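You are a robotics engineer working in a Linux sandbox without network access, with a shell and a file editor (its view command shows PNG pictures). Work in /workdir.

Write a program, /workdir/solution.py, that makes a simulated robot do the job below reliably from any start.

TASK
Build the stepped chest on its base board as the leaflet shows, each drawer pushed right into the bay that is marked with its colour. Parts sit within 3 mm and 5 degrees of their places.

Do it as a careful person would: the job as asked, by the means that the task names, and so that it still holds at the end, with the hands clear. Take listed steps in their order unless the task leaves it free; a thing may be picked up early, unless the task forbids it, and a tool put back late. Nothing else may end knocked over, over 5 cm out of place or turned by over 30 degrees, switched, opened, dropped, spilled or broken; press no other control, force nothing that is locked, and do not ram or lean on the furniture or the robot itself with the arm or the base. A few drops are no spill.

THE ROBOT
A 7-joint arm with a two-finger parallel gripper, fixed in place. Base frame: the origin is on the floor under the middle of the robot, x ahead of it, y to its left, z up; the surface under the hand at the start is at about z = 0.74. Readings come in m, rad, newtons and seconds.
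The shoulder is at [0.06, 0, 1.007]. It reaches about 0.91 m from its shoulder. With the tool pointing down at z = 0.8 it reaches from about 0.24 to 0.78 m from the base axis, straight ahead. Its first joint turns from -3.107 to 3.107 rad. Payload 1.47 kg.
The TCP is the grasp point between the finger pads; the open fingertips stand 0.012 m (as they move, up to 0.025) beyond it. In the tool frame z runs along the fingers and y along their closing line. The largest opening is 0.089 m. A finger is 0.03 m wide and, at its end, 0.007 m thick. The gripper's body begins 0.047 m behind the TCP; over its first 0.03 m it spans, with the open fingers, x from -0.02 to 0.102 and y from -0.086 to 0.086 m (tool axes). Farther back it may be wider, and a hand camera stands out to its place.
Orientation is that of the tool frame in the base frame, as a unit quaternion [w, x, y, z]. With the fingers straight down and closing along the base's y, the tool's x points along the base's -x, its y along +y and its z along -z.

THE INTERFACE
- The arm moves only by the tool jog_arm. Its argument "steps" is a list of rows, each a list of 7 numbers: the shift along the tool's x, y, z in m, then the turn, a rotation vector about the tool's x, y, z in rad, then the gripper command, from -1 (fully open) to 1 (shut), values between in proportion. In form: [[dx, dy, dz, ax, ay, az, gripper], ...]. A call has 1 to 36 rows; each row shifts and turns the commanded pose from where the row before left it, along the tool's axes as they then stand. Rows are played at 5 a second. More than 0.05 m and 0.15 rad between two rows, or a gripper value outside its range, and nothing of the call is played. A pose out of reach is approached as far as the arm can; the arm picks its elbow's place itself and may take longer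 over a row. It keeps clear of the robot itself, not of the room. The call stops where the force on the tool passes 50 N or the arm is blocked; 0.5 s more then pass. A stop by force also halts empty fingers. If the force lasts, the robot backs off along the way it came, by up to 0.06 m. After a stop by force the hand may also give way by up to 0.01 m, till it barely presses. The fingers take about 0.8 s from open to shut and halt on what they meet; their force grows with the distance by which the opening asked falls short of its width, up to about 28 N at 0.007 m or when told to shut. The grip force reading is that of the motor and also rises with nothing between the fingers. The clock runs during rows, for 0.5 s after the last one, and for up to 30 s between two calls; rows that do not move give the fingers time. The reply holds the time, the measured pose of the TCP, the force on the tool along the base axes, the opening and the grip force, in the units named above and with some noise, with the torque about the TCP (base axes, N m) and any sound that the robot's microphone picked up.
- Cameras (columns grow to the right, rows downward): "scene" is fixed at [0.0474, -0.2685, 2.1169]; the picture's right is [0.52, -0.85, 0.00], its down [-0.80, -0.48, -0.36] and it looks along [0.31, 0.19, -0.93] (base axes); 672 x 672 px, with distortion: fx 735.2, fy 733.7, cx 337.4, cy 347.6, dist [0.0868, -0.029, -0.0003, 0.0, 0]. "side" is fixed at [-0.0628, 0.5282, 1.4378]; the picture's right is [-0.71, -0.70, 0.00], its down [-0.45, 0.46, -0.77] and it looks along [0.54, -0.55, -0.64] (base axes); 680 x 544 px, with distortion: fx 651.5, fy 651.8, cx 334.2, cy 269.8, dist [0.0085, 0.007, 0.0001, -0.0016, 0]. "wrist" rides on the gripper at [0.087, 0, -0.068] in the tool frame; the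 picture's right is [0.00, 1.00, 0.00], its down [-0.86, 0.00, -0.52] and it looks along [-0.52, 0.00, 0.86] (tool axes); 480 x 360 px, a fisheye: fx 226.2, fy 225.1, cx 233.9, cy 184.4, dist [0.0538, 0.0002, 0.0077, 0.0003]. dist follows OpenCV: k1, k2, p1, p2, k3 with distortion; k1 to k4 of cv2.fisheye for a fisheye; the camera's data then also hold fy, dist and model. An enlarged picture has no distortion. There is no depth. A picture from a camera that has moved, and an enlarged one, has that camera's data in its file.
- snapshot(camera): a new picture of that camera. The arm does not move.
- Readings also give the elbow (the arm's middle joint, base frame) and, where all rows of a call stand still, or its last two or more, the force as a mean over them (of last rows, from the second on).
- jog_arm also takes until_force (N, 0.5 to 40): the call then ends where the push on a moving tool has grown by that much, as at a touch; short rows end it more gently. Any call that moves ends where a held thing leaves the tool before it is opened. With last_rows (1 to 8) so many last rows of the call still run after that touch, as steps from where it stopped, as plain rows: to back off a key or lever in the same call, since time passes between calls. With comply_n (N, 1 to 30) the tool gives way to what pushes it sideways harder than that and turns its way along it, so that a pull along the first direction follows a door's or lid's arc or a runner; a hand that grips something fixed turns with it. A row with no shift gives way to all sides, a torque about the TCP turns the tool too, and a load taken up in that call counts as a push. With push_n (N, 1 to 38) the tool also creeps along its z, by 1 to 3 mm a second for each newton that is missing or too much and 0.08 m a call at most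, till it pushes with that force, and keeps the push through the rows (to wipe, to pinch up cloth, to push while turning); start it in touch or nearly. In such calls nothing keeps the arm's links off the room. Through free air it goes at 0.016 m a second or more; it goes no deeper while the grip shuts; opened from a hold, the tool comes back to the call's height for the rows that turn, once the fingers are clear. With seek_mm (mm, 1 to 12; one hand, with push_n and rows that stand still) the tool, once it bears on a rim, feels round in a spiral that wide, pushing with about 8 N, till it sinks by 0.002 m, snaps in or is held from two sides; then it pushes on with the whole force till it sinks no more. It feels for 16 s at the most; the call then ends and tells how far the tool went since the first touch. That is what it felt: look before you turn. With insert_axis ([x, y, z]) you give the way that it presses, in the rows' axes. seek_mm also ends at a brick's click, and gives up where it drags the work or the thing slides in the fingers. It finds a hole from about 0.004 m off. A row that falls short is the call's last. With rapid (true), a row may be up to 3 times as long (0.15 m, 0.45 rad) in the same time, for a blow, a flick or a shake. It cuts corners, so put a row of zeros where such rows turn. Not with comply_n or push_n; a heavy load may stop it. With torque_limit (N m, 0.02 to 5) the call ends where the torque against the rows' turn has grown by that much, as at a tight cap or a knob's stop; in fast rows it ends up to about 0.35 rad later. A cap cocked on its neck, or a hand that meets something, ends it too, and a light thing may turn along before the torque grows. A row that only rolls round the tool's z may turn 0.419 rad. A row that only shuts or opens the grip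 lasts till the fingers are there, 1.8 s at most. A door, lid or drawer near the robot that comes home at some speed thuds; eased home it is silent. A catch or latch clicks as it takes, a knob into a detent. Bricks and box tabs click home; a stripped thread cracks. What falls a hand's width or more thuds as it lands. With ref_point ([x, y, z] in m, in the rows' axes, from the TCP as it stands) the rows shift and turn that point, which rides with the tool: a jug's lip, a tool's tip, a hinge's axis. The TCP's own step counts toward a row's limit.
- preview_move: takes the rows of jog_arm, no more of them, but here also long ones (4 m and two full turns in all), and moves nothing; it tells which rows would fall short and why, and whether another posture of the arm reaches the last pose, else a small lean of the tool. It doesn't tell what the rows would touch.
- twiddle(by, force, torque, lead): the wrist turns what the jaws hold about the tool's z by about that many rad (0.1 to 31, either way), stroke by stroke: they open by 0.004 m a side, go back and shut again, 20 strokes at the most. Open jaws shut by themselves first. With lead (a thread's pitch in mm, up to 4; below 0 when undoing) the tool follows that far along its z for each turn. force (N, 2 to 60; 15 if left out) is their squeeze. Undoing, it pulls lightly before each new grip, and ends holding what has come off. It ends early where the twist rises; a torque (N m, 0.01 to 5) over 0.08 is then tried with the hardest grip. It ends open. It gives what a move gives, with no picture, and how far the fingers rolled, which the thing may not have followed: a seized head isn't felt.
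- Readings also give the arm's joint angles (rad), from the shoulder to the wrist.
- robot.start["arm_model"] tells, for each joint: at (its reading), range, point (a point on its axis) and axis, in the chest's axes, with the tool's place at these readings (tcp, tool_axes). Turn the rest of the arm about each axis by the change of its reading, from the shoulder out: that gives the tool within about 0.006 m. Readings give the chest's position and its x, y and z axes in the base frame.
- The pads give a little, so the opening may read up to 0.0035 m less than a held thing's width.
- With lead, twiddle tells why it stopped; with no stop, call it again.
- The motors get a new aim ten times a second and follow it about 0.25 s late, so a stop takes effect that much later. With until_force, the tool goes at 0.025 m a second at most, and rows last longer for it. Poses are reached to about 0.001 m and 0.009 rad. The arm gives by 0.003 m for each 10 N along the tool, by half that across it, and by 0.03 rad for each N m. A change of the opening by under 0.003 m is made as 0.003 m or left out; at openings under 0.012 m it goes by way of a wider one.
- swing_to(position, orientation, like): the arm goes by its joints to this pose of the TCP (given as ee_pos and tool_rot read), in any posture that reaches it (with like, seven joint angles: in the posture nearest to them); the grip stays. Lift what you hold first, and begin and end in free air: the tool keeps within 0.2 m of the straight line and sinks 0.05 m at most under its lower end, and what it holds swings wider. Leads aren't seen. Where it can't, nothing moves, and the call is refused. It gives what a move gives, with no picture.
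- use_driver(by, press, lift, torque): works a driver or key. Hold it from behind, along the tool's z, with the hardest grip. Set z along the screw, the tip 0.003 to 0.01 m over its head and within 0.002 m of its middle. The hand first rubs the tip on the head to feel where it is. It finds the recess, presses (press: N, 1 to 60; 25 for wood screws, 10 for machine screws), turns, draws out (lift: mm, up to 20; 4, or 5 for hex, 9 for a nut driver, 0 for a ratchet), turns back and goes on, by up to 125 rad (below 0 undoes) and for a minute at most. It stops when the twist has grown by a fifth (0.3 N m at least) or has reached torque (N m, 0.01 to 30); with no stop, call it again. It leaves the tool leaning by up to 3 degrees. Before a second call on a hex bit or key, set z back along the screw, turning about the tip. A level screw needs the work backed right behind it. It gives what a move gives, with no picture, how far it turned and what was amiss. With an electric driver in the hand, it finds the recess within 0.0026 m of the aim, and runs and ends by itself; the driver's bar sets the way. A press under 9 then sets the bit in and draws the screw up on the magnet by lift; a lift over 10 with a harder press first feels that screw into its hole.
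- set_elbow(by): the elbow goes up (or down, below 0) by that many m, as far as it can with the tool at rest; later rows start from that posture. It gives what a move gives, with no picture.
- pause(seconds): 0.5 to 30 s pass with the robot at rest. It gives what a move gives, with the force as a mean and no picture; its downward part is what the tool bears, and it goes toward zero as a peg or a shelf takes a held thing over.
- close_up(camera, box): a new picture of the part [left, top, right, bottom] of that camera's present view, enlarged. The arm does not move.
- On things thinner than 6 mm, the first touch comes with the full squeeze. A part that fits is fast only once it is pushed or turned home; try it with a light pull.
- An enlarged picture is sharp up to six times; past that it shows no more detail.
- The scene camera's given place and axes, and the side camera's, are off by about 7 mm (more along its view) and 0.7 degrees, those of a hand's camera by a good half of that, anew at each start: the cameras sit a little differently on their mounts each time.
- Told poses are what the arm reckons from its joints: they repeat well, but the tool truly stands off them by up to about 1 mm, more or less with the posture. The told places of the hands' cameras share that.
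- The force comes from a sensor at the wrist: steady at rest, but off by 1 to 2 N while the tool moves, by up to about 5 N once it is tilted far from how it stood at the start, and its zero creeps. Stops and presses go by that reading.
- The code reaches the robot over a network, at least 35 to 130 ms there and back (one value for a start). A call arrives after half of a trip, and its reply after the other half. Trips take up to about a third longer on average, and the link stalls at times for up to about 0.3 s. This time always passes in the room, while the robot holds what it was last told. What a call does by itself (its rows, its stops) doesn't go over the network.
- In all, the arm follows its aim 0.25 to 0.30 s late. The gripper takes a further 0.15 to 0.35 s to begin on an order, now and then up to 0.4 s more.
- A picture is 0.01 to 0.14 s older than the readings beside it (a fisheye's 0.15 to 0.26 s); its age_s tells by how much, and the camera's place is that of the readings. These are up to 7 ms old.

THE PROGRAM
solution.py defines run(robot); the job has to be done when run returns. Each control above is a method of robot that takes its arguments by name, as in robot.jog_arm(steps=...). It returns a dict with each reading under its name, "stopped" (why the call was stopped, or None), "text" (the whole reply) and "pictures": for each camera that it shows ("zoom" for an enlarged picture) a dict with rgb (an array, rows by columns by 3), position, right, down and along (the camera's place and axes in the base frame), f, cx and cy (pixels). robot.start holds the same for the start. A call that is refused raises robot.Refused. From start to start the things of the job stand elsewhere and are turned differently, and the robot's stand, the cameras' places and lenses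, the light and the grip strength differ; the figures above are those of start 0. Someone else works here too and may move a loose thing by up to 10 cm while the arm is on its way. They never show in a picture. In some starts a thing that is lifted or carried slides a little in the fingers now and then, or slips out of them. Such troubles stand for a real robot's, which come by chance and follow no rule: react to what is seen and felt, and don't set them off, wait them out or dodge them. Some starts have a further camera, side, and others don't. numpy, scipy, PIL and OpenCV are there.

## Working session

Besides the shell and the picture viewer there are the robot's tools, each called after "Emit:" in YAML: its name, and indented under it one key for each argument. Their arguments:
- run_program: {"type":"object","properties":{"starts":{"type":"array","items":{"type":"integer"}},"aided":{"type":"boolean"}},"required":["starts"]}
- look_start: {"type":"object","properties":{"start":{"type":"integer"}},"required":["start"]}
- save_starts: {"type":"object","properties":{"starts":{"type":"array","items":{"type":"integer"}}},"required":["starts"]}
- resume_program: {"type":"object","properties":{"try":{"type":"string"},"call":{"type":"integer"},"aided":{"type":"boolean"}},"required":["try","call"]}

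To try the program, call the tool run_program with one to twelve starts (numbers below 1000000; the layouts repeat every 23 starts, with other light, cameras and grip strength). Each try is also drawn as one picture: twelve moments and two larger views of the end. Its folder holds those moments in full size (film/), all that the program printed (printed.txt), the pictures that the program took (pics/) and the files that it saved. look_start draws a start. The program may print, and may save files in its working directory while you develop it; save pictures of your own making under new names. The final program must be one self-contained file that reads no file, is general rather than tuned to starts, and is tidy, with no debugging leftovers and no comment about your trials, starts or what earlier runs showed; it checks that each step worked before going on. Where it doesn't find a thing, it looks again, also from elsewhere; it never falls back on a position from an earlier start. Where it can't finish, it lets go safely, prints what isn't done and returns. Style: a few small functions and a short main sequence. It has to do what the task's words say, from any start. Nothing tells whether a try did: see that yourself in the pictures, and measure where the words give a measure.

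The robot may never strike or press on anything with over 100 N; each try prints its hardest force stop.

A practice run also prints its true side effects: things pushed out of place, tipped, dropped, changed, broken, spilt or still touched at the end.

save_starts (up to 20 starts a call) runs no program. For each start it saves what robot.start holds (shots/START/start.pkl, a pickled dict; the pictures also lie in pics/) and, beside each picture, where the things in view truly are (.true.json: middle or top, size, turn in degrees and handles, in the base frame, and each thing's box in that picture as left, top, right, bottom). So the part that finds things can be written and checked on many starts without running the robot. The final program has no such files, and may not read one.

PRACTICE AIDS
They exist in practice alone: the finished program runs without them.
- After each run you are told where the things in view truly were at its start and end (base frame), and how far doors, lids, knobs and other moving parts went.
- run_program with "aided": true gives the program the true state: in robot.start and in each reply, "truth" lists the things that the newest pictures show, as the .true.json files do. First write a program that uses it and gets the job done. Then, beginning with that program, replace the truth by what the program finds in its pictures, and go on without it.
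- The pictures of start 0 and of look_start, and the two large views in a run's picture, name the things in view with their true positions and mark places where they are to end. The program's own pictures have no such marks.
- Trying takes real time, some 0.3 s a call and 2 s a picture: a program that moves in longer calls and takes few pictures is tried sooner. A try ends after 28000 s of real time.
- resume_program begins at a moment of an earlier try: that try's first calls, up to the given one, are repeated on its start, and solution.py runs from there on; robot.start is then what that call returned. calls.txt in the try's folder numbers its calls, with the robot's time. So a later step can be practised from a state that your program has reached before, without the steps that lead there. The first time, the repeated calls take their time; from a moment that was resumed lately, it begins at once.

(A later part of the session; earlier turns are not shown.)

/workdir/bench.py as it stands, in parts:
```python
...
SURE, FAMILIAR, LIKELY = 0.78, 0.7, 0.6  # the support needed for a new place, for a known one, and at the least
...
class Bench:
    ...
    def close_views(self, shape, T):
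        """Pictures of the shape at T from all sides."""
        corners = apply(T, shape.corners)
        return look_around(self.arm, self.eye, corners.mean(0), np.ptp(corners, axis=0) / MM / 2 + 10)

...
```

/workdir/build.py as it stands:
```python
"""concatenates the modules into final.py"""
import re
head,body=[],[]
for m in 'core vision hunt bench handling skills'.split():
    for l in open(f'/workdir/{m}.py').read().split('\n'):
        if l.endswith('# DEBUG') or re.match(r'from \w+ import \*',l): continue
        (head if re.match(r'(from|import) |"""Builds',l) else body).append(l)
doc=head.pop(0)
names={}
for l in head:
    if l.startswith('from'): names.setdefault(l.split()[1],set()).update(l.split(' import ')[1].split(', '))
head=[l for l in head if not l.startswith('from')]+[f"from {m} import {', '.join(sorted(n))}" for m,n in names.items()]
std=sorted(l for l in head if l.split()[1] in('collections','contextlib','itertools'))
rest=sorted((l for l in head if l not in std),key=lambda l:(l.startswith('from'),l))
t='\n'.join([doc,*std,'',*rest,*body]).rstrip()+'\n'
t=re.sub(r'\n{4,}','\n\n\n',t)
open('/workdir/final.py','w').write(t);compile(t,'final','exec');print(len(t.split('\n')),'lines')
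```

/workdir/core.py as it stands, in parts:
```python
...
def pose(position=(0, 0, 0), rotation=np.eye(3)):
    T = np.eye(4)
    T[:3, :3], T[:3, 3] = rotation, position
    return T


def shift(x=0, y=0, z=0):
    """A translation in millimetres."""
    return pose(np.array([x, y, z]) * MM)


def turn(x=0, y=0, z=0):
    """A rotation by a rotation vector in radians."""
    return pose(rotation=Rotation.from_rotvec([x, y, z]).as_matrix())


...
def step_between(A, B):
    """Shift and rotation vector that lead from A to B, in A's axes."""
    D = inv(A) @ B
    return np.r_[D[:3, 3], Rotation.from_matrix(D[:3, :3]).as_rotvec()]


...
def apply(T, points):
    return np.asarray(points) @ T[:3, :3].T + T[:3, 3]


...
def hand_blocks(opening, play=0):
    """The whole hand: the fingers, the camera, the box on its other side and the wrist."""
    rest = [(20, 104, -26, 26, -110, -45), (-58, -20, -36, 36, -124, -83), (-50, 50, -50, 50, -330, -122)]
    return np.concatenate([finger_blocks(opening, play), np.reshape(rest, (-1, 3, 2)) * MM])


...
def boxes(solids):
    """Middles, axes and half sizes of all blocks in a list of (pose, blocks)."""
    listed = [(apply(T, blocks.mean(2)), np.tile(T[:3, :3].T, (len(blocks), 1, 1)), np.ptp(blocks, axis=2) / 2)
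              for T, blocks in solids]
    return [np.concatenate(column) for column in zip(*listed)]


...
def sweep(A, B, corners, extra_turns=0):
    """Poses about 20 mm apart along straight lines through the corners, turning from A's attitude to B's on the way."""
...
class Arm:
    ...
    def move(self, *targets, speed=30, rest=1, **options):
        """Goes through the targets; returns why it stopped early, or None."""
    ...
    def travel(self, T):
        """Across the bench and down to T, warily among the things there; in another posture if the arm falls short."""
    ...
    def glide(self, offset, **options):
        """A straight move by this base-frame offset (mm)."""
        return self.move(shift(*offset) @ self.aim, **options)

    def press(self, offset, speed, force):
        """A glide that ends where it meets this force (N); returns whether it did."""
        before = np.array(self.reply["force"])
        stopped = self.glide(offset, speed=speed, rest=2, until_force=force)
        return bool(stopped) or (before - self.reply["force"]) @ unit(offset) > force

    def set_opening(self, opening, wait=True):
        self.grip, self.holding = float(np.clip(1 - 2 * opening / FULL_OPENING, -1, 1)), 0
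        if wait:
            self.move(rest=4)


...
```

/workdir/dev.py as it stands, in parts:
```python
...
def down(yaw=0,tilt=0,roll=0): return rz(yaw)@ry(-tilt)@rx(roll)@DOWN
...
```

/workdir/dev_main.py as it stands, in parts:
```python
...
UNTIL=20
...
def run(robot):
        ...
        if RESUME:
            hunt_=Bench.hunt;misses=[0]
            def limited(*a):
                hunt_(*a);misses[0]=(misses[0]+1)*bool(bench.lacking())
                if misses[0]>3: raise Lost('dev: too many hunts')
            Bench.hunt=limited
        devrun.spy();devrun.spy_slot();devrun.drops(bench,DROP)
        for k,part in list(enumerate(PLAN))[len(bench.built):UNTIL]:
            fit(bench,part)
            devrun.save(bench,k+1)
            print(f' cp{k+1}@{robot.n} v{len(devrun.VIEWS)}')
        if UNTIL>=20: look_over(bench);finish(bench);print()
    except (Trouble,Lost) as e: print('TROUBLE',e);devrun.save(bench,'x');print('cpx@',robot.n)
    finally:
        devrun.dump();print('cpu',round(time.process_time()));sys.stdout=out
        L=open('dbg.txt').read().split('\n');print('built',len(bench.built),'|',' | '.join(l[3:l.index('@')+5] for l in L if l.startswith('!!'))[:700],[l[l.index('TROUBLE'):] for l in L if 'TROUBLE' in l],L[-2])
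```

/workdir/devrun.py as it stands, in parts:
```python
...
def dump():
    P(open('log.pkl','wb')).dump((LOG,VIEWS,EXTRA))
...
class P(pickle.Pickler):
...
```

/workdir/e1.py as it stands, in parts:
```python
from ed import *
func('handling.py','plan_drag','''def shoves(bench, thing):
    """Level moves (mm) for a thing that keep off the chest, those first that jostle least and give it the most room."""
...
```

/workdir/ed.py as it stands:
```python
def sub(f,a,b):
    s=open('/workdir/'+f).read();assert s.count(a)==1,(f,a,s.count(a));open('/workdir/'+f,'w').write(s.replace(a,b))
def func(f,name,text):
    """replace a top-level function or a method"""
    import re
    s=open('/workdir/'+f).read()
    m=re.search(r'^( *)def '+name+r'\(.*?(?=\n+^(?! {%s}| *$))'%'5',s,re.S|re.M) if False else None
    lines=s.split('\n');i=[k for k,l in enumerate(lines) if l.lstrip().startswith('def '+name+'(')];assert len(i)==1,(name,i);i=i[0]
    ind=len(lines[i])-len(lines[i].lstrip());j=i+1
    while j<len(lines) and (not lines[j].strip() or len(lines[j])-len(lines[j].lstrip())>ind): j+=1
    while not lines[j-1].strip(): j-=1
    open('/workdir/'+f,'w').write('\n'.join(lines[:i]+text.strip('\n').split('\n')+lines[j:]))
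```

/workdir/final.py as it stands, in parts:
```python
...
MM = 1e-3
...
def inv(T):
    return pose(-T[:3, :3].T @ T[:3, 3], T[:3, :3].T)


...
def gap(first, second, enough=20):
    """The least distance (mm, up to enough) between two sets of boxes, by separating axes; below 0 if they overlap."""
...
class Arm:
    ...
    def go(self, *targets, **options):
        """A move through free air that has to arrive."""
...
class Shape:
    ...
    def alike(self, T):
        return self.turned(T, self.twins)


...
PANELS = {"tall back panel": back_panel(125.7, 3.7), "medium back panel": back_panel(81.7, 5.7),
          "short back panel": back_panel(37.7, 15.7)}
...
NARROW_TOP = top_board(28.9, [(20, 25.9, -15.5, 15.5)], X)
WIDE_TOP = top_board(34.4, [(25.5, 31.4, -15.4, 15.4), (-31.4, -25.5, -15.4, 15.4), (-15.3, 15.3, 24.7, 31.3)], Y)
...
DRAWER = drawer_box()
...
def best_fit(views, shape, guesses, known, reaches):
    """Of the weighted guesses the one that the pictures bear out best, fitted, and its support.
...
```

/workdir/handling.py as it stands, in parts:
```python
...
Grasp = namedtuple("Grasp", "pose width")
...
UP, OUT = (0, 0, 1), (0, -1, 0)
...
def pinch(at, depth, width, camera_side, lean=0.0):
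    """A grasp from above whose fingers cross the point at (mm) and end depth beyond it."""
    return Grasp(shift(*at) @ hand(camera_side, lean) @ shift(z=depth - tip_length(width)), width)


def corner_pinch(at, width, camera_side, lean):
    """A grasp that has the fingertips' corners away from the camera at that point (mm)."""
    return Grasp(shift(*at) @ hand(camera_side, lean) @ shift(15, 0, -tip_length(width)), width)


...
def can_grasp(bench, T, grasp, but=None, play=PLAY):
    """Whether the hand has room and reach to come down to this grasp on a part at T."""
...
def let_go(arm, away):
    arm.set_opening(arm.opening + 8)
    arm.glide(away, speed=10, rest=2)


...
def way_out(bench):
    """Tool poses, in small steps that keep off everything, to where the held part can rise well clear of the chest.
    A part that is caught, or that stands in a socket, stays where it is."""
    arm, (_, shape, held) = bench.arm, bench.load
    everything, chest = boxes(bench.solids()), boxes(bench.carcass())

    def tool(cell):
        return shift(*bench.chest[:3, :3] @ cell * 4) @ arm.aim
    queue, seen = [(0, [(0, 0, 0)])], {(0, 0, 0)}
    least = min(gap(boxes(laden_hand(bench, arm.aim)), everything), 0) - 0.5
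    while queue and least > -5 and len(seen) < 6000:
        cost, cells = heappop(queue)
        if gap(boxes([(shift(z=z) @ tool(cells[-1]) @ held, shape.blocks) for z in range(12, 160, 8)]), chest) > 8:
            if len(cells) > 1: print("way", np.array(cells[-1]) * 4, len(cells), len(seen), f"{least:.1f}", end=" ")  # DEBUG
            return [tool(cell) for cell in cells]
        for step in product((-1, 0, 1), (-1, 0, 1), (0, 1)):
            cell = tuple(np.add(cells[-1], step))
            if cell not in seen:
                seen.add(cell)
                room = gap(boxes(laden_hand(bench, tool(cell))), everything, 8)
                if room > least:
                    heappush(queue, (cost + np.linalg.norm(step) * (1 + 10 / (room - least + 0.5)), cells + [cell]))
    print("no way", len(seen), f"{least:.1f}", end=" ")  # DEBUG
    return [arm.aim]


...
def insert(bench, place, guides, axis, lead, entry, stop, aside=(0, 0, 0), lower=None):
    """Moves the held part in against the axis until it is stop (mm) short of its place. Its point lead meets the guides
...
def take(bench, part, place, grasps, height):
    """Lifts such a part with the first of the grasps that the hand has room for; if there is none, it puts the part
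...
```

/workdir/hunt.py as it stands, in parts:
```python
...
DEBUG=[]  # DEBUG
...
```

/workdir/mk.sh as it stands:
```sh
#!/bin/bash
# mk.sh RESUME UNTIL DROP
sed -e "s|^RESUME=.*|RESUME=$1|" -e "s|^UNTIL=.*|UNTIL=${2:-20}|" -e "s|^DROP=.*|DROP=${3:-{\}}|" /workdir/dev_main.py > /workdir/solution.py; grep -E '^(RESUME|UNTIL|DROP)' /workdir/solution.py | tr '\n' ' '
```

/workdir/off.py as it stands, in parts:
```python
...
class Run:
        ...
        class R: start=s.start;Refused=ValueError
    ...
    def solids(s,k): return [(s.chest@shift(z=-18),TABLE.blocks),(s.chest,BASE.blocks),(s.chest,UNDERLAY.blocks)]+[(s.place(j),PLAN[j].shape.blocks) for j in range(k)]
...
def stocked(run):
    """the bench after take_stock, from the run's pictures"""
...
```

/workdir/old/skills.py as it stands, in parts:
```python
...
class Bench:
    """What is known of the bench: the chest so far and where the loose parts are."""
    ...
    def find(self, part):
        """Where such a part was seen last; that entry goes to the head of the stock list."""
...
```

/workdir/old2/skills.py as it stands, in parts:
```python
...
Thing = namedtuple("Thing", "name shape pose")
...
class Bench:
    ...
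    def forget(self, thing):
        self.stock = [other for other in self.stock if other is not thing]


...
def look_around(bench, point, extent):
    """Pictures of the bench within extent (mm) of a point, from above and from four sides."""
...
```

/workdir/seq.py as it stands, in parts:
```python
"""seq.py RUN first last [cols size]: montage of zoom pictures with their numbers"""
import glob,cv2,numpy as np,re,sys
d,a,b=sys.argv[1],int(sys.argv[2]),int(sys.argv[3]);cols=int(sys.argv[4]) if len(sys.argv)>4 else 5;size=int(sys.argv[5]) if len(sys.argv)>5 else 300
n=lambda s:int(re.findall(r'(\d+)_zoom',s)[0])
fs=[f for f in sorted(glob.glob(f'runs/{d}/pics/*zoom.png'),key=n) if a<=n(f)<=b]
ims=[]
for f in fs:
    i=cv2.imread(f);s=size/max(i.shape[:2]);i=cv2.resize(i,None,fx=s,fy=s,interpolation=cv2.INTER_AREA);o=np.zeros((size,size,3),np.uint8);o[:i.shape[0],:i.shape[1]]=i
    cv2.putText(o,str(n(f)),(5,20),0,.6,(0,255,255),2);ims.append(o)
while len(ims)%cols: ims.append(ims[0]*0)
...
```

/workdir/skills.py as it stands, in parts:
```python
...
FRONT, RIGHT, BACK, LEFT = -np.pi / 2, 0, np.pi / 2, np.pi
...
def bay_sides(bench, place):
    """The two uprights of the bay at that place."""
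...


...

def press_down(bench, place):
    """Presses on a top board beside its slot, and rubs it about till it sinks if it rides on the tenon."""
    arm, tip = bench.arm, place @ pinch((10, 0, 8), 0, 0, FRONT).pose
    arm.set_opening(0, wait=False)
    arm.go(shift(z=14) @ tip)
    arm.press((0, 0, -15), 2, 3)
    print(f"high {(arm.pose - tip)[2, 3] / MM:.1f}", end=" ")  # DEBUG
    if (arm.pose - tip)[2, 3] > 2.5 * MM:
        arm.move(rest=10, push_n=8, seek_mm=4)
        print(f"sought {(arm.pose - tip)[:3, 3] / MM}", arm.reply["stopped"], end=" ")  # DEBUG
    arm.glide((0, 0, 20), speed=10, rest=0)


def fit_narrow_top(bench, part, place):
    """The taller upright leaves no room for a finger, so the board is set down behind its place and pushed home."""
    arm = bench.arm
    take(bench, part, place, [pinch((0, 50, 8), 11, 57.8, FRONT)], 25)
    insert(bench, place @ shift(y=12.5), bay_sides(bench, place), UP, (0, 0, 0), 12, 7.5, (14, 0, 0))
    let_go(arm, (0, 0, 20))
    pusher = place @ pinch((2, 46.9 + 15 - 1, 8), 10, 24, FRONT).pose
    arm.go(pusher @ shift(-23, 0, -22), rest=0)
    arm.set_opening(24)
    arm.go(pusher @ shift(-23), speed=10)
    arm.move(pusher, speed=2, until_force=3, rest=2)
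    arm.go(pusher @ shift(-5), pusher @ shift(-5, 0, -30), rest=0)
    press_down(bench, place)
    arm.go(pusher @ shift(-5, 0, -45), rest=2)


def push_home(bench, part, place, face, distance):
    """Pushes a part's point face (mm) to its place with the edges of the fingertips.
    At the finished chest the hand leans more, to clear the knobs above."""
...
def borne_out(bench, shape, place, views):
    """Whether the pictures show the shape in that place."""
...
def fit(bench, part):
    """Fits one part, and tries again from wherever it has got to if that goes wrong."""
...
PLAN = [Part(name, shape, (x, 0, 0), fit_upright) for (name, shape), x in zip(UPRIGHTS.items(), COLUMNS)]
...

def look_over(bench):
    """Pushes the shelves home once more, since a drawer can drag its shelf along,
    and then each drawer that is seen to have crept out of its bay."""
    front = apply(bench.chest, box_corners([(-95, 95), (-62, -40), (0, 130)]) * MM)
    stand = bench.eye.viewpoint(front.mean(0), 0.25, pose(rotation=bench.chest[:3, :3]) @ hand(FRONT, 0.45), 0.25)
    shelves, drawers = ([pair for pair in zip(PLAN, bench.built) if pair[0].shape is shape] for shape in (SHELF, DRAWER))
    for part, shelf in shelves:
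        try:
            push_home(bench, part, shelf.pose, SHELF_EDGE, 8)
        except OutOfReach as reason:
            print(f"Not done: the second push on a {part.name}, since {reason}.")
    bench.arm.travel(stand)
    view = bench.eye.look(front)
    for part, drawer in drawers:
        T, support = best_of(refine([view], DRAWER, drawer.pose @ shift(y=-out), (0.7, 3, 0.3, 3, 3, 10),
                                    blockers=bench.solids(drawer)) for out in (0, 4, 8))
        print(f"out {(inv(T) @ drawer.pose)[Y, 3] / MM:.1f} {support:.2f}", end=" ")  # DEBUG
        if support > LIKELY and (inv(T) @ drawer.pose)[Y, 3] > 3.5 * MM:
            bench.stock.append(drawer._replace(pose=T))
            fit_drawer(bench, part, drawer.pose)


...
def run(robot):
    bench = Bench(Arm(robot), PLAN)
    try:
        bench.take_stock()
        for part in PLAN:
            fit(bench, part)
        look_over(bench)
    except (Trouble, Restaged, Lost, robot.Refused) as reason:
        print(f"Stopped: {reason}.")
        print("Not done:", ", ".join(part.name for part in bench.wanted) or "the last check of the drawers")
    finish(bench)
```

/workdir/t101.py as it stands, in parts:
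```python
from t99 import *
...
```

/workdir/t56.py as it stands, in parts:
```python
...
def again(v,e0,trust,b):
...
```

```bash
cd /workdir; sed -n 1,175p vision.py; cat t99.py; cat runs/086_start78/printed.txt; tail -5 runs/086_start78/calls.txt; ls runs/086_start78 runs/086_start78/film
```

```text
from core import *


# ---------------------------------------------------------------- shapes (mm; x right, y to the back, z up)

def ring(x0, x1, y0, y1, z):
    corners = [(x0, y0, z), (x1, y0, z), (x1, y1, z), (x0, y1, z)]
    return [(corners[k], corners[(k + 1) % 4]) for k in range(4)]


def posts(xs, ys, z0, z1):
    return [((x, y, z0), (x, y, z1)) for x in xs for y in ys]


def along_y(xs, y0, y1, zs):
    return [((x, y0, z), (x, y1, z)) for x in xs for z in zs]


def along_x(x0, x1, ys, zs):
    return [((x0, y, z), (x1, y, z)) for y in ys for z in zs]


class Shape:
    """edges: what is fitted to pictures; blocks: what hides and obstructs; plan: the light and dark patches seen
    from above, at plan_z; rest: its height over the mat where it is kept; twins: the axes about which half a turn
    changes nothing; handles: each block and axis across which the fingers can hold it."""

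    def __init__(self, edges, blocks, plan=(), plan_z=0, rest=0, twins=(), handles=()):
        self.edges = np.array(edges, float).reshape(-1, 2, 3) * MM
        self.blocks = np.array(blocks, float).reshape(-1, 3, 2) * MM
        self.plan, self.plan_z, self.rest, self.twins, self.handles = plan, plan_z, rest, twins, handles
        self.size = self.blocks[..., 1].max(0) / MM
        self.corners = box_corners(np.c_[self.blocks[..., 0].min(0), self.blocks[..., 1].max(0)])
        self.middle, extent = self.corners.mean(0), np.ptp(self.corners, axis=0)
        self.core = (self.middle[:, None] + np.outer(np.maximum(extent / 2 - 12.5 * MM, MM), (-1, 1)))[None]

    def turned(self, T, axes):
        """The pose T, and T after half a turn about each of these axes through the middle."""
        return [T] + [T @ pose(self.middle) @ turn(*np.eye(3)[axis] * np.pi) @ pose(-self.middle) for axis in axes]

    def alike(self, T):
        return self.turned(T, self.twins)


X, Y, Z = range(3)
SIDES = np.r_[np.eye(3), -np.eye(3)]
COLUMNS = (-85.5, -28.5, 28.5, 85.5)
BAYS = (-57, 0, 57)
FLOORS = (0, 44.3, 88.3)
ROOFS = (126, 82, 38)
BASE_HEIGHT = 18
MARKS = [(x - 18.9, x + 6.9, -62, -50.1) for x in BAYS]


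def base_board():
    holes = [(x - 4.8, x + 4.8, y - 10.3, y + 10.3) for x in COLUMNS for y in (-22, 22)]
    outline = (-107.9, 107.9, -65.9, 53.9)
    edges = [edge for box in holes + MARKS + [outline] for edge in ring(*box, 0)]
    return Shape(edges, [(*outline, -BASE_HEIGHT, 0)], [(*outline, 1)] + [(*box, -1) for box in holes + MARKS],
                 rest=BASE_HEIGHT)


def upright(height, sides, ledge):
    """sides: for each face with a panel groove (-1 left, 1 right) the heights of its shelf grooves."""
    edges = along_y((-4.3, 4.3), -45, 34, [height]) + along_x(-4.2, 4.2, (-45, 45), [height])
    edges += along_y((-4.3, 4.3), 40, 45, [height]) + posts((-4.3, 4.3), (-45, 45), 0, height)
    edges += along_x(-4.5, 4.5, [-45], [0])
    for side, grooves in sides.items():
        edges += along_y([1.7 * side], 35, 39.6, [height]) + along_x(1.7 * side, 4.2 * side, (35, 39.6), [height])
        edges += along_y([4.5 * side], -45, 34, [z + rise for z in grooves for rise in (0, 6.6)])
        edges += along_x(1.5 * side, 4.5 * side, [-45], [z + rise for z in grooves for rise in (0, 6.6)])
        edges += posts([4.5 * side], (35, 39.6), 0, height)
    ledge_heights = (height - 44, height - 50) if ledge else ()
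    edges += along_y([8.5], -35, 34, ledge_heights) + along_x(4.5, 8.5, [-35], ledge_heights)
    edges += along_x(-2.6, 2.6, (-15, 15), [height])
    for y0, y1 in ((-45, -32), (-12, 12), (32, 45)):
        edges += along_y((-4.5, 4.5), y0, y1, [0])
    edges += posts((-4.5, 4.5), (-32, -12, 12, 32), -9, 0) + posts((-2.6, 2.6), (-15, 15), height, height + 5)
    edges += along_y((-3, 3), -29, -15, [-12]) + along_y((-3, 3), 15, 29, [-12])
    edges += along_y((-1.5, 1.5), -13, 13, [height + 7.5])
    blocks = [(-4.4, 4.4, -45, 45, 0, height), (-2.7, 2.7, -15, 15, height, height + 7.5)]
    blocks += [(-4.4, 4.4, y - 10, y + 10, -12, 0) for y in (-22, 22)]
    blocks += [(4.5, 8.5, -35, 34, height - 50, height - 44)] * ledge
    return Shape(edges, blocks, rest=18.3, handles=((0, X), (0, Z), (1, Y), (2, Y), (3, Y)))


def back_panel(height, rest):
    low, high = 2.8, height - 2.8
    edges = ring(-25.4, 25.4, -1.2, 1.2, height) + ring(-25.4, 25.4, -1.2, 1.2, 0)
    edges += posts((-26.2, 26.2), (-2, 2), low, high) + along_x(-26.2, 26.2, (-2, 2), (low, high))
    edges += [((26.2 * x, 2 * y, start), (25.4 * x, 1.2 * y, end))
              for x in (-1, 1) for y in (-1, 1) for start, end in ((low, 0), (high, height))]
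    blocks = [(-26.2, 26.2, -2, 2, low, high), (-25.8, 25.8, -1.6, 1.6, 0, height)]
    return Shape(edges, blocks, rest=rest, twins=(X, Y, Z), handles=((0, X), (0, Y), (1, Z)))


def crest_strip():
    arch = [(-30, 0), (-30, 13), (-20, 20), (-7, 23), (7, 23), (20, 20), (30, 13), (30, 0)]
    edges = [((a[0], y, a[1]), (b[0], y, b[1])) for a, b in zip(arch, arch[1:]) for y in (-3, 3)]
    edges += along_y((-30, 30), -3, 3, (0, 13)) + along_y((-20, 20), -3, 3, [20])
    edges += along_x(-30, -15, (-3, 3), [0]) + along_x(15, 30, (-3, 3), [0])
    edges += posts((-15, 15), (-3, 3), -5, 0) + along_x(-13.7, 13.7, (-1.8, 1.8), [-7.5])
    blocks = [(-30, 30, -3, 3, 0, 13), (-20, 20, -3, 3, 0, 20), (-7, 7, -3, 3, -7.5, 23), (-15, 15, -3, 3, -7.5, 0)]
    blocks += [(-x, x, -3, 3, 0, z) for x, z in ((27.5, 15.5), (25, 17.2), (22.5, 19), (16, 21.3), (11.5, 22.4))]
    return Shape(edges, blocks, rest=22, twins=(Z,), handles=((0, X), (1, Y), (2, Z), (3, X)))


def top_board(half, slots, twin):
    outline = (-half, half, -46.9, 46.9)
    edges = [edge for box in [outline] + slots for z in (8, 0) for edge in ring(*box, z)]
    return Shape(edges, [(*outline, 0, 8)], [(*outline, 1)] + [(*box, -1) for box in slots], 8, 20.3,
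                 twins=(twin,), handles=((0, X), (0, Z)))


def shelf_board():
    edges = along_y((-26.4, 26.4), -35.5, 35.5, (6, 0)) + along_x(-25, 25, (-39.5, 39.5), (4.8, 1.2))
    blocks = [(-26.4, 26.4, -35.5, 35.5, 0, 6), (-25.2, 25.2, -39.5, 39.5, 1.2, 4.8)]
    return Shape(edges, blocks, [(-26.4, 26.4, -39, 39, 1)], 6, 20.4, (X, Y, Z), ((0, X), (1, Y), (0, Z)))


def drawer_box():
    edges = ring(-23.3, 23.3, 0, 5.8, 36.9) + posts((-23.3, 23.3), (0, 5.8), 0, 36.9) + along_x(-23.3, 23.3, (0, 5.8), [0])
    edges += along_y((-23.3, 23.3, -19.5, 19.5), 7, 72, [31]) + along_y((-23.3, 23.3), 7, 72, [0])
    edges += along_x(-19.5, 19.5, [72.8], [31]) + along_x(-20, 20, [78.3], (2, 29.3))
    edges += posts((-21.3, 21.3), [78.3], 2, 29.3)
    blocks = [(-23.3, 23.3, 0, 5.8, 0, 36.9), (-23.3, 23.3, 0, 75, 0, 31), (-21.3, 21.3, 0, 78.3, 2, 29.3),
              (-6.5, 6.5, -14, 0, 12, 25)]
    return Shape(edges, blocks, [(-23.3, 23.3, 6, 78, 1), (-19.5, 19.5, 6, 72.8, -1)], 31,
                 handles=((1, X), (2, Y), (1, Z)))


def rails(half):
    ridges = [(-half, half, y, y + 8) for y in (-24, 16)]
    edges = ring(*ridges[0], 20) + ring(*ridges[1], 20) + ring(-half, half, -24, 24, 0)
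    blocks = [(*ridge, 0, 20) for ridge in ridges] + [(-half, half, -24, 24, 0, 10)]
    return Shape(edges, blocks, [(-half, half, -24, 24, 1)], 20, twins=(Z,))


def rack(half_length, half_depth, height, walls):
    outline = (-half_length, half_length, -half_depth, half_depth)
    edges = ring(*outline, height) + ring(*outline, 0)
    return Shape(edges, [(*wall, 0, height) for wall in walls], [(*outline, 1)], height, twins=(Z,))


BASE = base_board()
UPRIGHTS = {"tall end upright": upright(126, {1: (38, 82)}, False),
            "tall inner upright": upright(126, {-1: (38, 82), 1: (38,)}, True),
            "medium upright": upright(82, {-1: (38,), 1: ()}, True), "short upright": upright(38, {-1: ()}, False)}
PANELS = {"tall back panel": back_panel(125.7, 3.7), "medium back panel": back_panel(81.7, 5.7),
          "short back panel": back_panel(37.7, 15.7)}
CREST = crest_strip()
NARROW_TOP = top_board(28.9, [(20, 25.9, -15.5, 15.5)], X)
WIDE_TOP = top_board(34.4, [(25.5, 31.4, -15.4, 15.4), (-31.4, -25.5, -15.4, 15.4), (-15.3, 15.3, 24.7, 31.3)], Y)
SHELF = shelf_board()
DRAWER = drawer_box()
UPRIGHT_RACK = rack(100, 54, 24, [(max(x - 19.5, -100), min(x + 19.5, 100), -54, 54) for x in range(-100, 101, 50)]
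                    + [(-100, 100, -54, -46), (-100, 100, 46, 54)])
PANEL_RACK = rack(143, 22, 28, [(-143, 143, -22, -3), (-143, 143, 3, 22)]
                  + [(x - 3, x + 3, -3, 3) for x in range(-140, 141, 70)])
TOP_RAILS, SHELF_RAILS = rails(135), rails(125)
TABLE = Shape([], [(-900, 900, -900, 900, -100, 0)])
UNDERLAY = Shape(ring(-125, 125, -83, 71, -7), [(-125, 125, -83, 71, -BASE_HEIGHT, -7)])
LEAFLET = Shape([], [(-216, 216, -8, 10, 0, 300), (-140, 140, 0, 150, -60, 300)], [(-210, 210, 0, 120, 1)], twins=(Z,))


# ---------------------------------------------------------------- finding and fitting

def search(views, shape, floor, centre, extent, count=1, grain=1.5 * MM):
    """The best places, as (score, pose), where the shape's plan shows within extent of centre."""
    height = floor + (shape.rest + shape.plan_z) * MM
    corner = np.asarray(centre[:2]) - extent
    size = tuple(int(n) for n in 2 * np.asarray(extent) * np.ones(2) / grain)
    to_base = np.array([[grain, 0, corner[0]], [0, grain, corner[1]], [0, 0, height], [0, 0, 1]])
    field, weight = np.zeros(size[::-1] + (2,), np.float32), np.zeros(size[::-1], np.float32)
    for view in views:
from off import *
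import handling,time
run='086_start79';R=Run(run);st=stocked(run)
b=Bench(R.arm,PLAN);b.__dict__.update(st);b.eye=R.eye
b.built=[Thing(p.name,p.shape,b.chest@shift(*p.place)) for p in PLAN[:4]];b.wanted=PLAN[4:]
b.stock=[t for t in b.stock if t.name not in UPRIGHTS and t.name!='tall back panel']
print('leaflet',(apply(inv(b.chest),b.fixtures[3].pose[:3,3])*1e3))
import bench as B
def feed(ns):
    it=iter(ns)
    def la(arm,eye,point,extent):
        return [R.view(next(it)) for _ in range(5)]
    B.look_around=la
def rel(T): 
    P=inv(b.chest)@T;return apply(P,PANELS['tall back panel'].middle)*1e3,P[:3,:3].round(2).tolist()
if __name__=='__main__':
    ns=[n for n in R.ns if n>=206]
    feed(ns);b.last_seen=apply(b.chest,[.05,.08,0]);b.hunt(b.last_seen,SURE);print()
    th=[t for t in b.stock if t.name=='tall back panel'][0];print(rel(th.pose))
    pickle.dump(th.pose,open('/tmp/p79a.pkl','wb'))
    b.forget(th);feed(ns[10:]);b.hunt(b.last_seen,LIKELY);print()
    for th in [t for t in b.stock if t.name=='tall back panel']: print(rel(th.pose));pickle.dump(th.pose,open('/tmp/p79b.pkl','wb'))
Trouble with the middle bay drawer: it slipped out of the fingers.
Trouble with the crest strip: it slipped out of the fingers.
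836 1517.2 s jog_arm
837 1519.4 s jog_arm
838 1522.3 s jog_arm
839 1525.9 s swing_to
840 1527.1 s jog_arm
runs/086_start78:
calls.txt
film
film.png
pics
printed.txt
solution.py

runs/086_start78/film:
00_0s.png
01_67s.png
02_106s.png
03_165s.png
04_235s.png
05_364s.png
06_508s.png
07_740s.png
08_863s.png
09_1069s.png
10_1249s.png
11_1527s.png
```

```bash
cd /workdir; sed -n 175,300p vision.py | sed -n '/^def edge_points/,$p' | head -130; sed -n '/^def best_fit/,/^def [a-z_]*(/p' hunt.py; sed -n '/^def look_around/,/^def [a-z_]*(/p' hunt.py vision.py
```

```text
def edge_points(view, shape, T, blockers):
    """Points along the shape's visible edges, with their pixels, the edges' directions and their edges' point counts."""
    ends = view.pixels(apply(T, shape.edges))
    lengths = np.linalg.norm(ends[:, 1] - ends[:, 0], axis=1)
    counts = np.clip(lengths // 7 + (lengths > 5), 0, 60).astype(int)
    edge = np.repeat(np.arange(len(counts)), counts)
    share = np.concatenate([(np.arange(n) + 1) / (n + 1) for n in counts])[:, None]
    points = shape.edges[edge, 0] * (1 - share) + shape.edges[edge, 1] * share
    placed = apply(T, points)
    pixels = view.pixels(placed)
    run = view.pixels(placed + (shape.edges[edge, 1] - shape.edges[edge, 0]) @ T[:3, :3].T * 0.01) - pixels
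    run /= np.linalg.norm(run, axis=1, keepdims=True) + 1e-9
    keep = view.inside(pixels) & ~hidden(placed, view.camera[:3, 3], [(T, shape.blocks), view.fingers(), *blockers])
    points, pixels, run, edge = points[keep], pixels[keep], run[keep], edge[keep]
    gap = pixels[:, None] - pixels
    across = abs(gap[..., 0] * run[:, 1] - gap[..., 1] * run[:, 0])
    crowded = (across < 3) & ((gap ** 2).sum(-1) < 64) & (abs(run @ run.T) > 0.9) & (edge[:, None] > edge)
    keep = ~crowded.any(1)
    return points[keep], pixels[keep], run[keep], np.bincount(edge[keep], minlength=1)[edge[keep]]


def nearest_edge(view, pixels, run, reach):
    """Offset (px) to the clearest edge across each pixel, and that edge's strength.
    Blur spreads the light side of an edge over the dark one, which is allowed for."""
    normal = run[:, ::-1] * [-1, 1]
    across = np.arange(-np.ceil(reach.max()) - 1, np.ceil(reach.max()) + 1.1, 0.5)
    spots = (pixels[:, None, None] + normal[:, None, None] * across[:, None, None]
             + run[:, None, None] * np.arange(-3, 4)[:, None])
    profile = sample(view.smooth, spots).mean(2)
    slope = np.linalg.norm(profile[:, 2:] - profile[:, :-2], axis=-1)
    before, here, after, across = slope[:, :-2], slope[:, 1:-1], slope[:, 2:], across[2:-2]
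    peaks = here * (here > before) * (here >= after) * (abs(across) <= reach[:, None])
    pick = np.arange(len(pixels)), (peaks * np.exp(-0.5 * (across / reach[:, None]) ** 2)).argmax(1)
    bend = np.minimum(before - 2 * here + after, -1e-6)[pick]
    offset, strength = across[pick[1]] + np.clip(0.25 * (before - after)[pick] / bend, -0.5, 0.5), peaks[pick]
    blur = np.clip(np.median((-0.25 * strength / bend)[strength >= np.median(strength)]) - 0.7, 0, 1.2)
    level = profile.sum(-1) + 1
    rise = ((level[:, 3:-1] - level[:, 1:-3]) / level[:, 2:-2])[pick]
    return offset + np.clip(2.5 * blur * rise, -0.8, 0.8), strength, normal


def refine(views, shape, T, spread, reaches=(3, 2, 1.2, 0.7, 0.5, 0.5), blockers=(), pivot=(0, 0, 0)):
    """Fits the shape's edges to the pictures. spread: how far (mm, mrad) the pose may be off, about the pivot.
    Returns the pose and the share of its visible edges that the pictures bear out."""
    start, step, support = T @ pose(pivot), np.zeros(6), 0.0
    for reach in reaches:
        slopes, misses, strengths, counts = [], [], [], []
        for view in views:
            points, pixels, run, count = edge_points(view, shape, T, blockers)
            if len(points):
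                to_camera = inv(view.camera) @ T
                scale = view.f / apply(to_camera, points)[:, 2] * MM
                offset, strength, normal = nearest_edge(view, pixels, run, np.maximum(reach * scale, 1.5))
                push = np.c_[normal, -(normal * (pixels - view.centre)).sum(1) / view.f] @ to_camera[:3, :3]
                slopes.append(np.c_[push, np.cross(points - pivot, push)])
                misses.append(offset / scale)
                strengths.append(strength)
                counts.append(count)
        if sum(map(len, misses)) < 12:
            return T, 0.0
        J, miss, strength, count = map(np.concatenate, (slopes, misses, strengths, counts))
        change, stiffness = np.zeros(6), np.diag(1 / np.square(spread))
        worth = 1 / (0.25 ** 2 + count * 0.15 ** 2)
        for width in np.array([1, 0.5, 0.3, 0.3, 0.3]) * reach:
            left = miss - J @ change
            weight = worth * np.minimum(strength / 0.5, 1) ** 2 / (1 + (left / width) ** 2) ** 2
            change = np.linalg.solve((J.T * weight) @ J + stiffness, (J.T * weight) @ miss - stiffness @ step)
        step += change
        T = start @ step_pose(step * MM) @ inv(pose(pivot))
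        support = float(np.average((strength > 0.15) & (abs(miss - J @ change) < 0.7 * reach), weights=worth))
    return T, support


def evidence(view, shape, T, blockers):
    """How clearly the picture shows the shape's edges: a sum over them, so that hiding faint edges gains nothing."""
    _, pixels, run, count = edge_points(view, shape, T, blockers)
    if len(pixels) < 12:
        return -np.inf
    offset, strength, _ = nearest_edge(view, pixels, run, np.full(len(pixels), 2))
    return ((np.minimum(strength, 1) * np.exp(-(offset / 1.5) ** 2) - 0.3) / (0.5 + count)).sum()


def best_of(fits):
def best_fit(views, shape, guesses, known, reaches):
    """Of the weighted guesses the one that the pictures bear out best, fitted, and its support.
    It counts against a pose that it floats, sinks into something or is mostly hidden."""
    best, obstacles, tenon = (0, None, 0), boxes(known), max(7.5, -shape.corners[:, Z].min() / MM)
    for weight, T in guesses:
        T, support = refine(views, shape, T, (4, 4, 4, 80, 80, 80), reaches, known, shape.middle)
        floating, sunk = gap(boxes([(T, shape.blocks)]), obstacles), -gap(boxes([(T, shape.core)]), obstacles)
        support -= max(0, floating - 3) / 25 + max(0, sunk - 0.5, -floating - tenon - 0.5) / 12
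        if weight * support > best[0]:
            shown, whole = (sum(len(edge_points(view, shape, T, solids)[0]) for view in views) for solids in (known, []))
            support -= 1.5 * max(0, 0.35 - shown / max(whole, 1))
        DEBUG.append((weight, support, (floating, sunk), T))  # DEBUG
        if weight * support > best[0]:
            best = weight * support, T, support
    return best[1:]
DEBUG=[]  # DEBUG


def look_around(arm, eye, point, extent):
def look_around(arm, eye, point, extent):
    """Pictures of the space within extent (mm) of a point, from above and from four sides."""
    slants = [(turn(aside, ahead) @ hand(0, -0.3), 0.3) for aside, ahead in ((0, 0.1), (0.45, 0.1), (0, 0.5), (-0.45, 0.1))]
    views = []
    for attitude, angle in slants + [(hand(np.pi), 0.5)]:
        T = eye.viewpoint(point, 0.38, turn(z=np.arctan2(point[1], point[0])) @ attitude, angle)
        with suppress(Trouble):
            arm.travel(pose([*arm.overhead(T)[:2, 3], 1.07], T[:3, :3]))
            views.append(eye.look(point + box_corners(np.outer(extent, (-1, 1))) * MM, 0))
    return views
from core import *


# ---------------------------------------------------------------- shapes (mm; x right, y to the back, z up)

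def ring(x0, x1, y0, y1, z):
```

```bash
cd /workdir; cat > /tmp/e.py <<'EOF'
import sys;sys.path.insert(0,'/workdir')
from ed import *
sub('build.py',"('collections','contextlib','itertools')","('collections','contextlib','heapq','itertools')")
sub('handling.py',"while queue and least > -5 and","while queue and least > -2.4 and")
sub('handling.py',"A part that is caught, or that stands in a socket, stays where it is.","A part that is caught, or that stands in a socket or in grooves, stays where it is.")
func('skills.py','press_down','''
def press_down(bench, place):
    """Presses on a top board beside its slot, and rubs it about till it sinks if it rides on the tenon."""
    arm, tip = bench.arm, place @ pinch((12, 0, 8), 0, 0, FRONT).pose
    arm.set_opening(0, wait=False)
    arm.go(shift(z=32) @ tip, shift(z=14) @ tip)
    arm.press((0, 0, -15), 2, 3)
    print(f"high {(arm.pose - tip)[2, 3] / MM:.1f}", end=" ")  # DEBUG
    if (arm.pose - tip)[2, 3] > 2.5 * MM:
        arm.move(rest=10, push_n=8, seek_mm=4)
        print(f"sought {(arm.pose - tip)[:3, 3] / MM}", arm.reply["stopped"], end=" ")  # DEBUG
    arm.glide((0, 0, 32), speed=10, rest=0)


def push_forward(bench, place, pusher):
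    """Pushes a narrow top board home from behind, with the sides of the fingers, and presses it down."""
    arm = bench.arm
    arm.go(pusher @ shift(-23, 0, -22), rest=0)
    arm.set_opening(24)
    arm.go(pusher @ shift(-23), speed=10)
    arm.move(pusher, speed=2, until_force=3, rest=2)
    arm.go(pusher @ shift(-5), pusher @ shift(-5, 0, -42), rest=0)
    press_down(bench, place)
    arm.go(pusher @ shift(-5, 0, -45), rest=2)


def lies_behind(thing, place):
    """Whether a top board lies on its uprights, behind that place."""
    steps = (step_between(place @ shift(0, 8, 4), T) / MM for T in thing.shape.alike(thing.pose))
    return any((abs(step) < (3.5, 10, 5, 120, 200, 120)).all() for step in steps)
''')
func('skills.py','fit_narrow_top','''
def fit_narrow_top(bench, part, place):
    """The taller upright leaves no room for a finger, so the board is set down behind its place and pushed home.
    One that already lies there is only pushed, with the hand leaning away from the board above."""
    straight, leaning = (place @ corner_pinch((2, 45.9, -2), 24, FRONT, lean).pose @ shift(-30) for lean in (0, -0.1))
    start = leaning @ shift(-23, 0, -22)
    for board in bench.find(part.name):
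        if lies_behind(board, place) and can_grasp(bench, start, Grasp(np.eye(4), 24)):
            bench.forget(board)
            bench.failed.append(start)
            bench.arm.set_opening(24, wait=False)
            bench.arm.travel(start)
            return push_forward(bench, place, leaning)
    take(bench, part, place, [pinch((0, 50, 8), 11, 57.8, FRONT)], 25)
    insert(bench, place @ shift(y=12.5), bay_sides(bench, place), UP, (0, 0, 0), 12, 7.5, (14, 0, 0))
    let_go(bench.arm, (0, 0, 20))
    push_forward(bench, place, straight)
''')
sub('skills.py','''def look_over(bench):''','''def refit_top(bench, index):
    """Takes a top board off the list of what is built, looks how it lies now and fits it again."""
    part, top = PLAN[index], bench.built.pop(index)
    bench.wanted.insert(0, part)
    bench.last_seen = top.pose[:3, 3]
    guesses = [(1, top.pose @ shift(0, y, z)) for y in range(-12, 19, 6) for z in (0, 4)]
    T, support = best_fit(bench.close_views(top.shape, top.pose), top.shape, guesses, bench.solids(), (3, 2, 1.2, 0.8, 0.8))
    print(f"\\n!! refit {index} {support:.2f}", T is not None and step_between(top.pose, T) / MM, f"@{bench.arm.robot.n}   ", end=" ")  # DEBUG
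    if support > LIKELY:
        bench.stock.insert(0, top._replace(pose=T))
    fit(bench, part)
    bench.built.insert(index, bench.built.pop())


def check_tops(bench):
    """The top boards lie loose on their tenons, so later work may have pushed one off its place."""
    views = look_around(bench.arm, bench.eye, apply(bench.chest, [0, 0, 0.09]), (95, 95, 50))
    print("\\ntops", end=" ")  # DEBUG
    for index, (_, shape, place) in enumerate(bench.built):
        if shape in (NARROW_TOP, WIDE_TOP) and not borne_out(bench, shape, place, views):
            refit_top(bench, index)


def look_over(bench):''')
sub('skills.py','''        for part in PLAN:
            fit(bench, part)
        look_over(bench)''','''        for part in PLAN[:-1]:
            fit(bench, part)
        check_tops(bench)
        fit(bench, PLAN[-1])
        check_tops(bench)
        look_over(bench)''')
sub('dev_main.py','''            fit(bench,part)
''','''            if k==19: check_tops(bench)
            fit(bench,part)
''')
sub('dev_main.py',"if UNTIL>=20: look_over(bench)","if UNTIL>=20: check_tops(bench);look_over(bench)")
EOF
python3 /tmp/e.py
cat > t102.py <<'EOF'
from off import *
import handling,time,devrun
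run='086_start78';R=Run(run);st=stocked(run)
b=Bench(R.arm,PLAN);b.__dict__.update(st);b.eye=R.eye
allb=[Thing(p.name,p.shape,b.chest@shift(*p.place)) for p in PLAN];b.stock=[]
for k in (7,8):
    b.built=allb[:k]+allb[k+1:];place=allb[k].pose;ob=boxes(b.solids())
    pu=place @ corner_pinch((2, 45.9, -2), 24, FRONT, -.1).pose @ shift(-30);tip=place @ pinch((12, 0, 8), 0, 0, FRONT).pose
    g=lambda P,w:round(gap(boxes([(P,hand_blocks(w))]),ob),1)
    print(k,can_grasp(b,pu@shift(-23,0,-22),Grasp(np.eye(4),24)),[g(P,24) for P in (pu@shift(-23,0,-22),pu@shift(-23),pu,pu@shift(-5),pu@shift(-5,0,-42))],[g(shift(z=z)@tip,0) for z in (0,14,32)],
      min(g(P,24) for P in sweep(pu@shift(-5,0,-42),shift(z=32)@tip,[(pu@shift(-5,0,-42))[:3,3],(shift(z=32)@tip)[:3,3]])))
print(abs(place @ corner_pinch((2, 45.9, -2), 24, FRONT, 0).pose @ shift(-30)-place @ pinch((2, 46.9 + 15 - 1, 8), 10, 24, FRONT).pose).max())
# drawer half in the middle bay, askew
b.built=allb[:16];b.wanted=PLAN[16:]
for T in (shift(0,-100,0),shift(0,-124,0),shift(-40,-69,0)@turn(z=-np.pi/2),shift(0,-146,-18),shift(0,-150,-18)):
    g=corner_pinch((0, 19, 15), 46.6, FRONT, 0.25);T=b.chest@T
    b.arm.aim=b.arm.pose=T@g.pose;b.arm.opening=g.width;b.load=Thing('d',DRAWER,inv(g.pose))
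    t=time.time();p=way_out(b);print(round(time.time()-t,2),len(p))
for name in ('medium back panel',):
    b.built=allb[:5];T=allb[5].pose@shift(z=20);g=pinch((2,0,81.7),16,4,RIGHT,.5)
    b.arm.aim=b.arm.pose=T@g.pose;b.arm.opening=g.width;b.load=Thing('d',PANELS[name],inv(g.pose))
    t=time.time();p=way_out(b);print(round(time.time()-t,2),len(p))
EOF
python3 t102.py; python3 t101.py | cut -c1-400
```

```text
wide t 0.83 1.00 narrow 0.86 1.00 narrow 0.81 0.92 shelf  0.93 0.79 shelf  0.93 1.00 shelf  0.92 0.79   rack 0.95 0.89 0.89 0.94  rack 0.95 0.95 0.89 0.81  lacks [] spots 32
7 True [np.float64(20.0), np.float64(16.1), np.float64(0.9), np.float64(5.9), np.float64(10.1)] [np.float64(-1.0), np.float64(13.0), np.float64(20.0)] 7.6
8 True [np.float64(19.8), np.float64(8.6), np.float64(0.9), np.float64(5.9), np.float64(10.2)] [np.float64(-1.0), np.float64(10.0), np.float64(12.0)] 7.2
1.1102230246251565e-16
way [  0 -36   8] 10 211 -0.5 0.11 10
way [  0 -12   8] 4 115 -0.5 0.06 4
no way 1 -34.4 0.0 1
no way 1 -11.5 0.0 1
no way 1 -9.5 0.0 1
no way 1 -2.6 0.0 1
leaflet [198.1 162.  -18. ]
a 6.054914712905884 (array([-220. ,   70. ,    4.7]), [[0.14, -0.13, 0.98], [-0.91, -0.4, 0.08], [0.38, -0.91, -0.17]])
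way [12  0 28] 8 251 -1.8 0.10994172096252441
[0. 0. 0.] -1.3 [0. 0. 4.] -1.3 [0. 0. 8.] -1.2 [ 0.  0. 12.] -1.1 [ 0.  0. 16.] -0.8 [ 4.  0. 20.] -0.6 [ 8. -0. 24.] 3.2 [12.  0. 28.] 5.6 
b 4.633036851882935 (array([-220.,   70.,  -16.]), [[-0.0, -0.0, -1.0], [1.0, -0.0, -0.0], [0.0, -1.0, 0.0]])
way [12  4 24] 7 175 -1.4 0.07393646240234375
[0. 0. 0.] -0.9 [0. 0. 4.] -0.9 [0. 0. 8.] -0.9 [ 0.  0. 12.] -0.9 [ 4.  4. 16.] 0.7 [ 8.  4. 20.] 2.7 [12.  4. 24.] 4.8 
```

```bash
cd /workdir; cat > mkcp.py <<'EOF'
"""mkcp.py RUN BUILT : hand-made checkpoint of an unaided run"""
from off import *
import devrun
run,n=sys.argv[1],int(sys.argv[2]);R=Run(run);ex=stocked(run)
ex['built']=[Thing(p.name,p.shape,ex['chest']@shift(*p.place)) for p in PLAN[:n]]
for p in PLAN[:n]:
    t=[t for t in ex['stock'] if t.name==p.name][0];ex['stock']=[u for u in ex['stock'] if u is not t]
start=dict(R.start);start['pictures']={'wrist':start['pictures']['wrist']}
devrun.P(open(f'/workdir/runs/{run}/cpc.pkl','wb')).dump(dict(error=R.eye.error,grip=-1,aim=np.eye(4),holding=0,wanted=list(range(n,20)),start=start,extra=ex))
print(len(ex['stock']))
EOF
python3 mkcp.py 086_start78 20; python3 mkcp.py 086_start79 4; sed -n 195,230p runs/086_start79/calls.txt | tr '\n' ';'; cat runs/086_start79/printed.txt; ls runs/086_start79/pics | sed -n '/^19/,/^24/p' | tr '\n' ' '; ./mk.sh "'086_start78/cpc'" 21; sed -i 's/^UNTIL=.*/UNTIL=21;devrun.CAP[0]=260/' solution.py
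```

```text
0
16
195 333.4 s swing_to;196 334.6 s jog_arm;197 334.8 s close_up;198 339.1 s swing_to;199 340.4 s jog_arm;200 340.5 s close_up;201 353.0 s swing_to;202 354.9 s jog_arm;203 360.3 s jog_arm;204 362.4 s jog_arm;205 364.9 s jog_arm;206 367.0 s jog_arm;207 369.5 s jog_arm;208 372.1 s swing_to;209 373.3 s jog_arm;210 373.5 s close_up;211 375.0 s swing_to;212 376.2 s jog_arm;213 376.4 s close_up;214 378.1 s swing_to;215 379.4 s jog_arm;216 379.5 s close_up;217 381.4 s swing_to;218 382.7 s jog_arm;219 382.8 s close_up;220 387.1 s swing_to;221 388.4 s jog_arm;222 388.5 s close_up;223 397.0 s swing_to;224 398.3 s jog_arm;225 398.4 s close_up;226 400.6 s swing_to;227 402.6 s jog_arm;228 402.8 s close_up;229 404.4 s swing_to;230 405.6 s jog_arm;Trouble with the tall back panel: it slipped out of the fingers.
Stopped: it lies where the hand cannot get at it.
Not done: tall back panel, medium back panel, short back panel, narrow top board, narrow top board, wide top board, shelf board, shelf board, shelf board, left bay drawer, left bay drawer, left bay drawer, middle bay drawer, middle bay drawer, right bay drawer, crest strip
192_zoom.json 192_zoom.png 206_zoom.json 206_zoom.png 209_zoom.json 209_zoom.png 212_zoom.json 212_zoom.png 215_zoom.json 215_zoom.png 218_zoom.json 218_zoom.png 222_zoom.json 222_zoom.png 225_zoom.json 225_zoom.png 228_zoom.json 228_zoom.png 231_zoom.json 231_zoom.png 234_zoom.json 234_zoom.png 246_zoom.json RESUME='086_start78/cpc' UNTIL=21 DROP={} 
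```

Emit:
resume_program:
  try: "086_start78"
  call: 840

```text
start 78: the program ran to its end; ended at 1697 s after 86 calls; force stops 0; side effects: none; picture: runs/088_start78/film.png
truly, at the start (base frame, m): tall end upright middle [0.718, 0.119, 0.819], turned -68.0 degrees; tall inner upright middle [0.756, 0.024, 0.819], turned -68.0 degrees; medium upright middle [0.7, 0.163, 0.797], turned -68.0 degrees; short upright middle [0.737, 0.072, 0.775], turned -68.0 degrees; tall back panel middle [0.6, -0.383, 0.807], turned -86.0 degrees; medium back panel middle [0.596, -0.314, 0.787], turned -86.0 degrees; short back panel middle [0.605, -0.453, 0.775], turned -86.0 degrees; wide top board middle [0.358, 0.309, 0.764], turned -93.0 degrees; narrow top board middle [0.353, 0.206, 0.764], turned -93.0 degrees; narrow top board middle [0.349, 0.113, 0.764], turned -93.0 degrees; crest strip middle [0.61, -0.523, 0.77], turned -86.0 degrees; blue chest drawer middle [0.492, -0.354, 0.758], turned -89.0 degrees; shelf board middle [0.477, 0.262, 0.763], turned -60.0 degrees; blue chest drawer middle [0.387, -0.235, 0.758], turned -101.0 degrees; shelf board middle [0.52, 0.189, 0.763], turned -60.0 degrees; blue chest drawer middle [0.41, -0.489, 0.758], turned -87.0 degrees
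truly, at the end (base frame, m): tall end upright middle [0.516, 0.005, 0.819], turned -90.0 degrees; tall inner upright middle [0.516, -0.054, 0.819], turned -90.0 degrees; medium upright middle [0.516, -0.111, 0.797], turned -90.0 degrees; short upright middle [0.516, -0.166, 0.775], turned -90.0 degrees; tall back panel middle [0.553, -0.023, 0.821], turned -90.0 degrees; medium back panel middle [0.553, -0.08, 0.799], turned -90.0 degrees; short back panel middle [0.553, -0.137, 0.777], turned -89.0 degrees; wide top board middle [0.516, -0.023, 0.888], turned -90.0 degrees; narrow top board middle [0.516, -0.143, 0.8], turned -90.0 degrees; narrow top board middle [0.515, -0.086, 0.844], turned -90.0 degrees; crest strip middle [0.544, -0.023, 0.9], turned -90.0 degrees; blue chest drawer middle [0.505, -0.023, 0.82], turned -90.0 degrees; shelf board middle [0.511, -0.023, 0.843], turned -90.0 degrees; blue chest drawer middle [0.504, -0.023, 0.776], turned -90.0 degrees; shelf board middle [0.511, -0.023, 0.799], turned -90.0 degrees; blue chest drawer middle [0.504, -0.023, 0.864], turned -90.0 degrees
built 20 | refit 8 0.98 [   0.5   12.2    4.7   -0.3 -151.9    2.8] @30   [] cpu 7
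```

```bash
cd /workdir; cat runs/088_start78/dbg.txt; ls -d runs/08[7-9]* ; python3 build.py; python3 lint.py; awk 'length>124' final.py; python3 seq.py 086_start79 192 260 6 260
```

```text
tops ok 0.91 1.3 ok 0.48 0.8 
!! refit 8 0.98 [   0.5   12.2    4.7   -0.3 -151.9    2.8] @30    high -0.1 ok 1.00 0.6 ok 0.97 1.1 push -0.1 push 0.1 push 0.2 out 0.2 0.49 out 2.4 0.80 out 2.8 1.00 out 5.1 0.62 push -0.6 out 3.5 0.75 out -0.1 0.89 
cpu 7
runs/088_start78
2090 lines
undefined ['reason', 'refusal']
unused ['__init__', '_']
[]
['    print(f"The {part.name} is not seen in its place.")', '            print(f"Trouble with the {part.name}: {reason}.")', '            print(f"Not done: the second push on a {part.name}, since {reason}.")', '        print(f"Stopped: {reason}.")', '        print("Not done:", ", ".join(part.name for part in bench.wanted) or "the last check of the drawers")']
16
```

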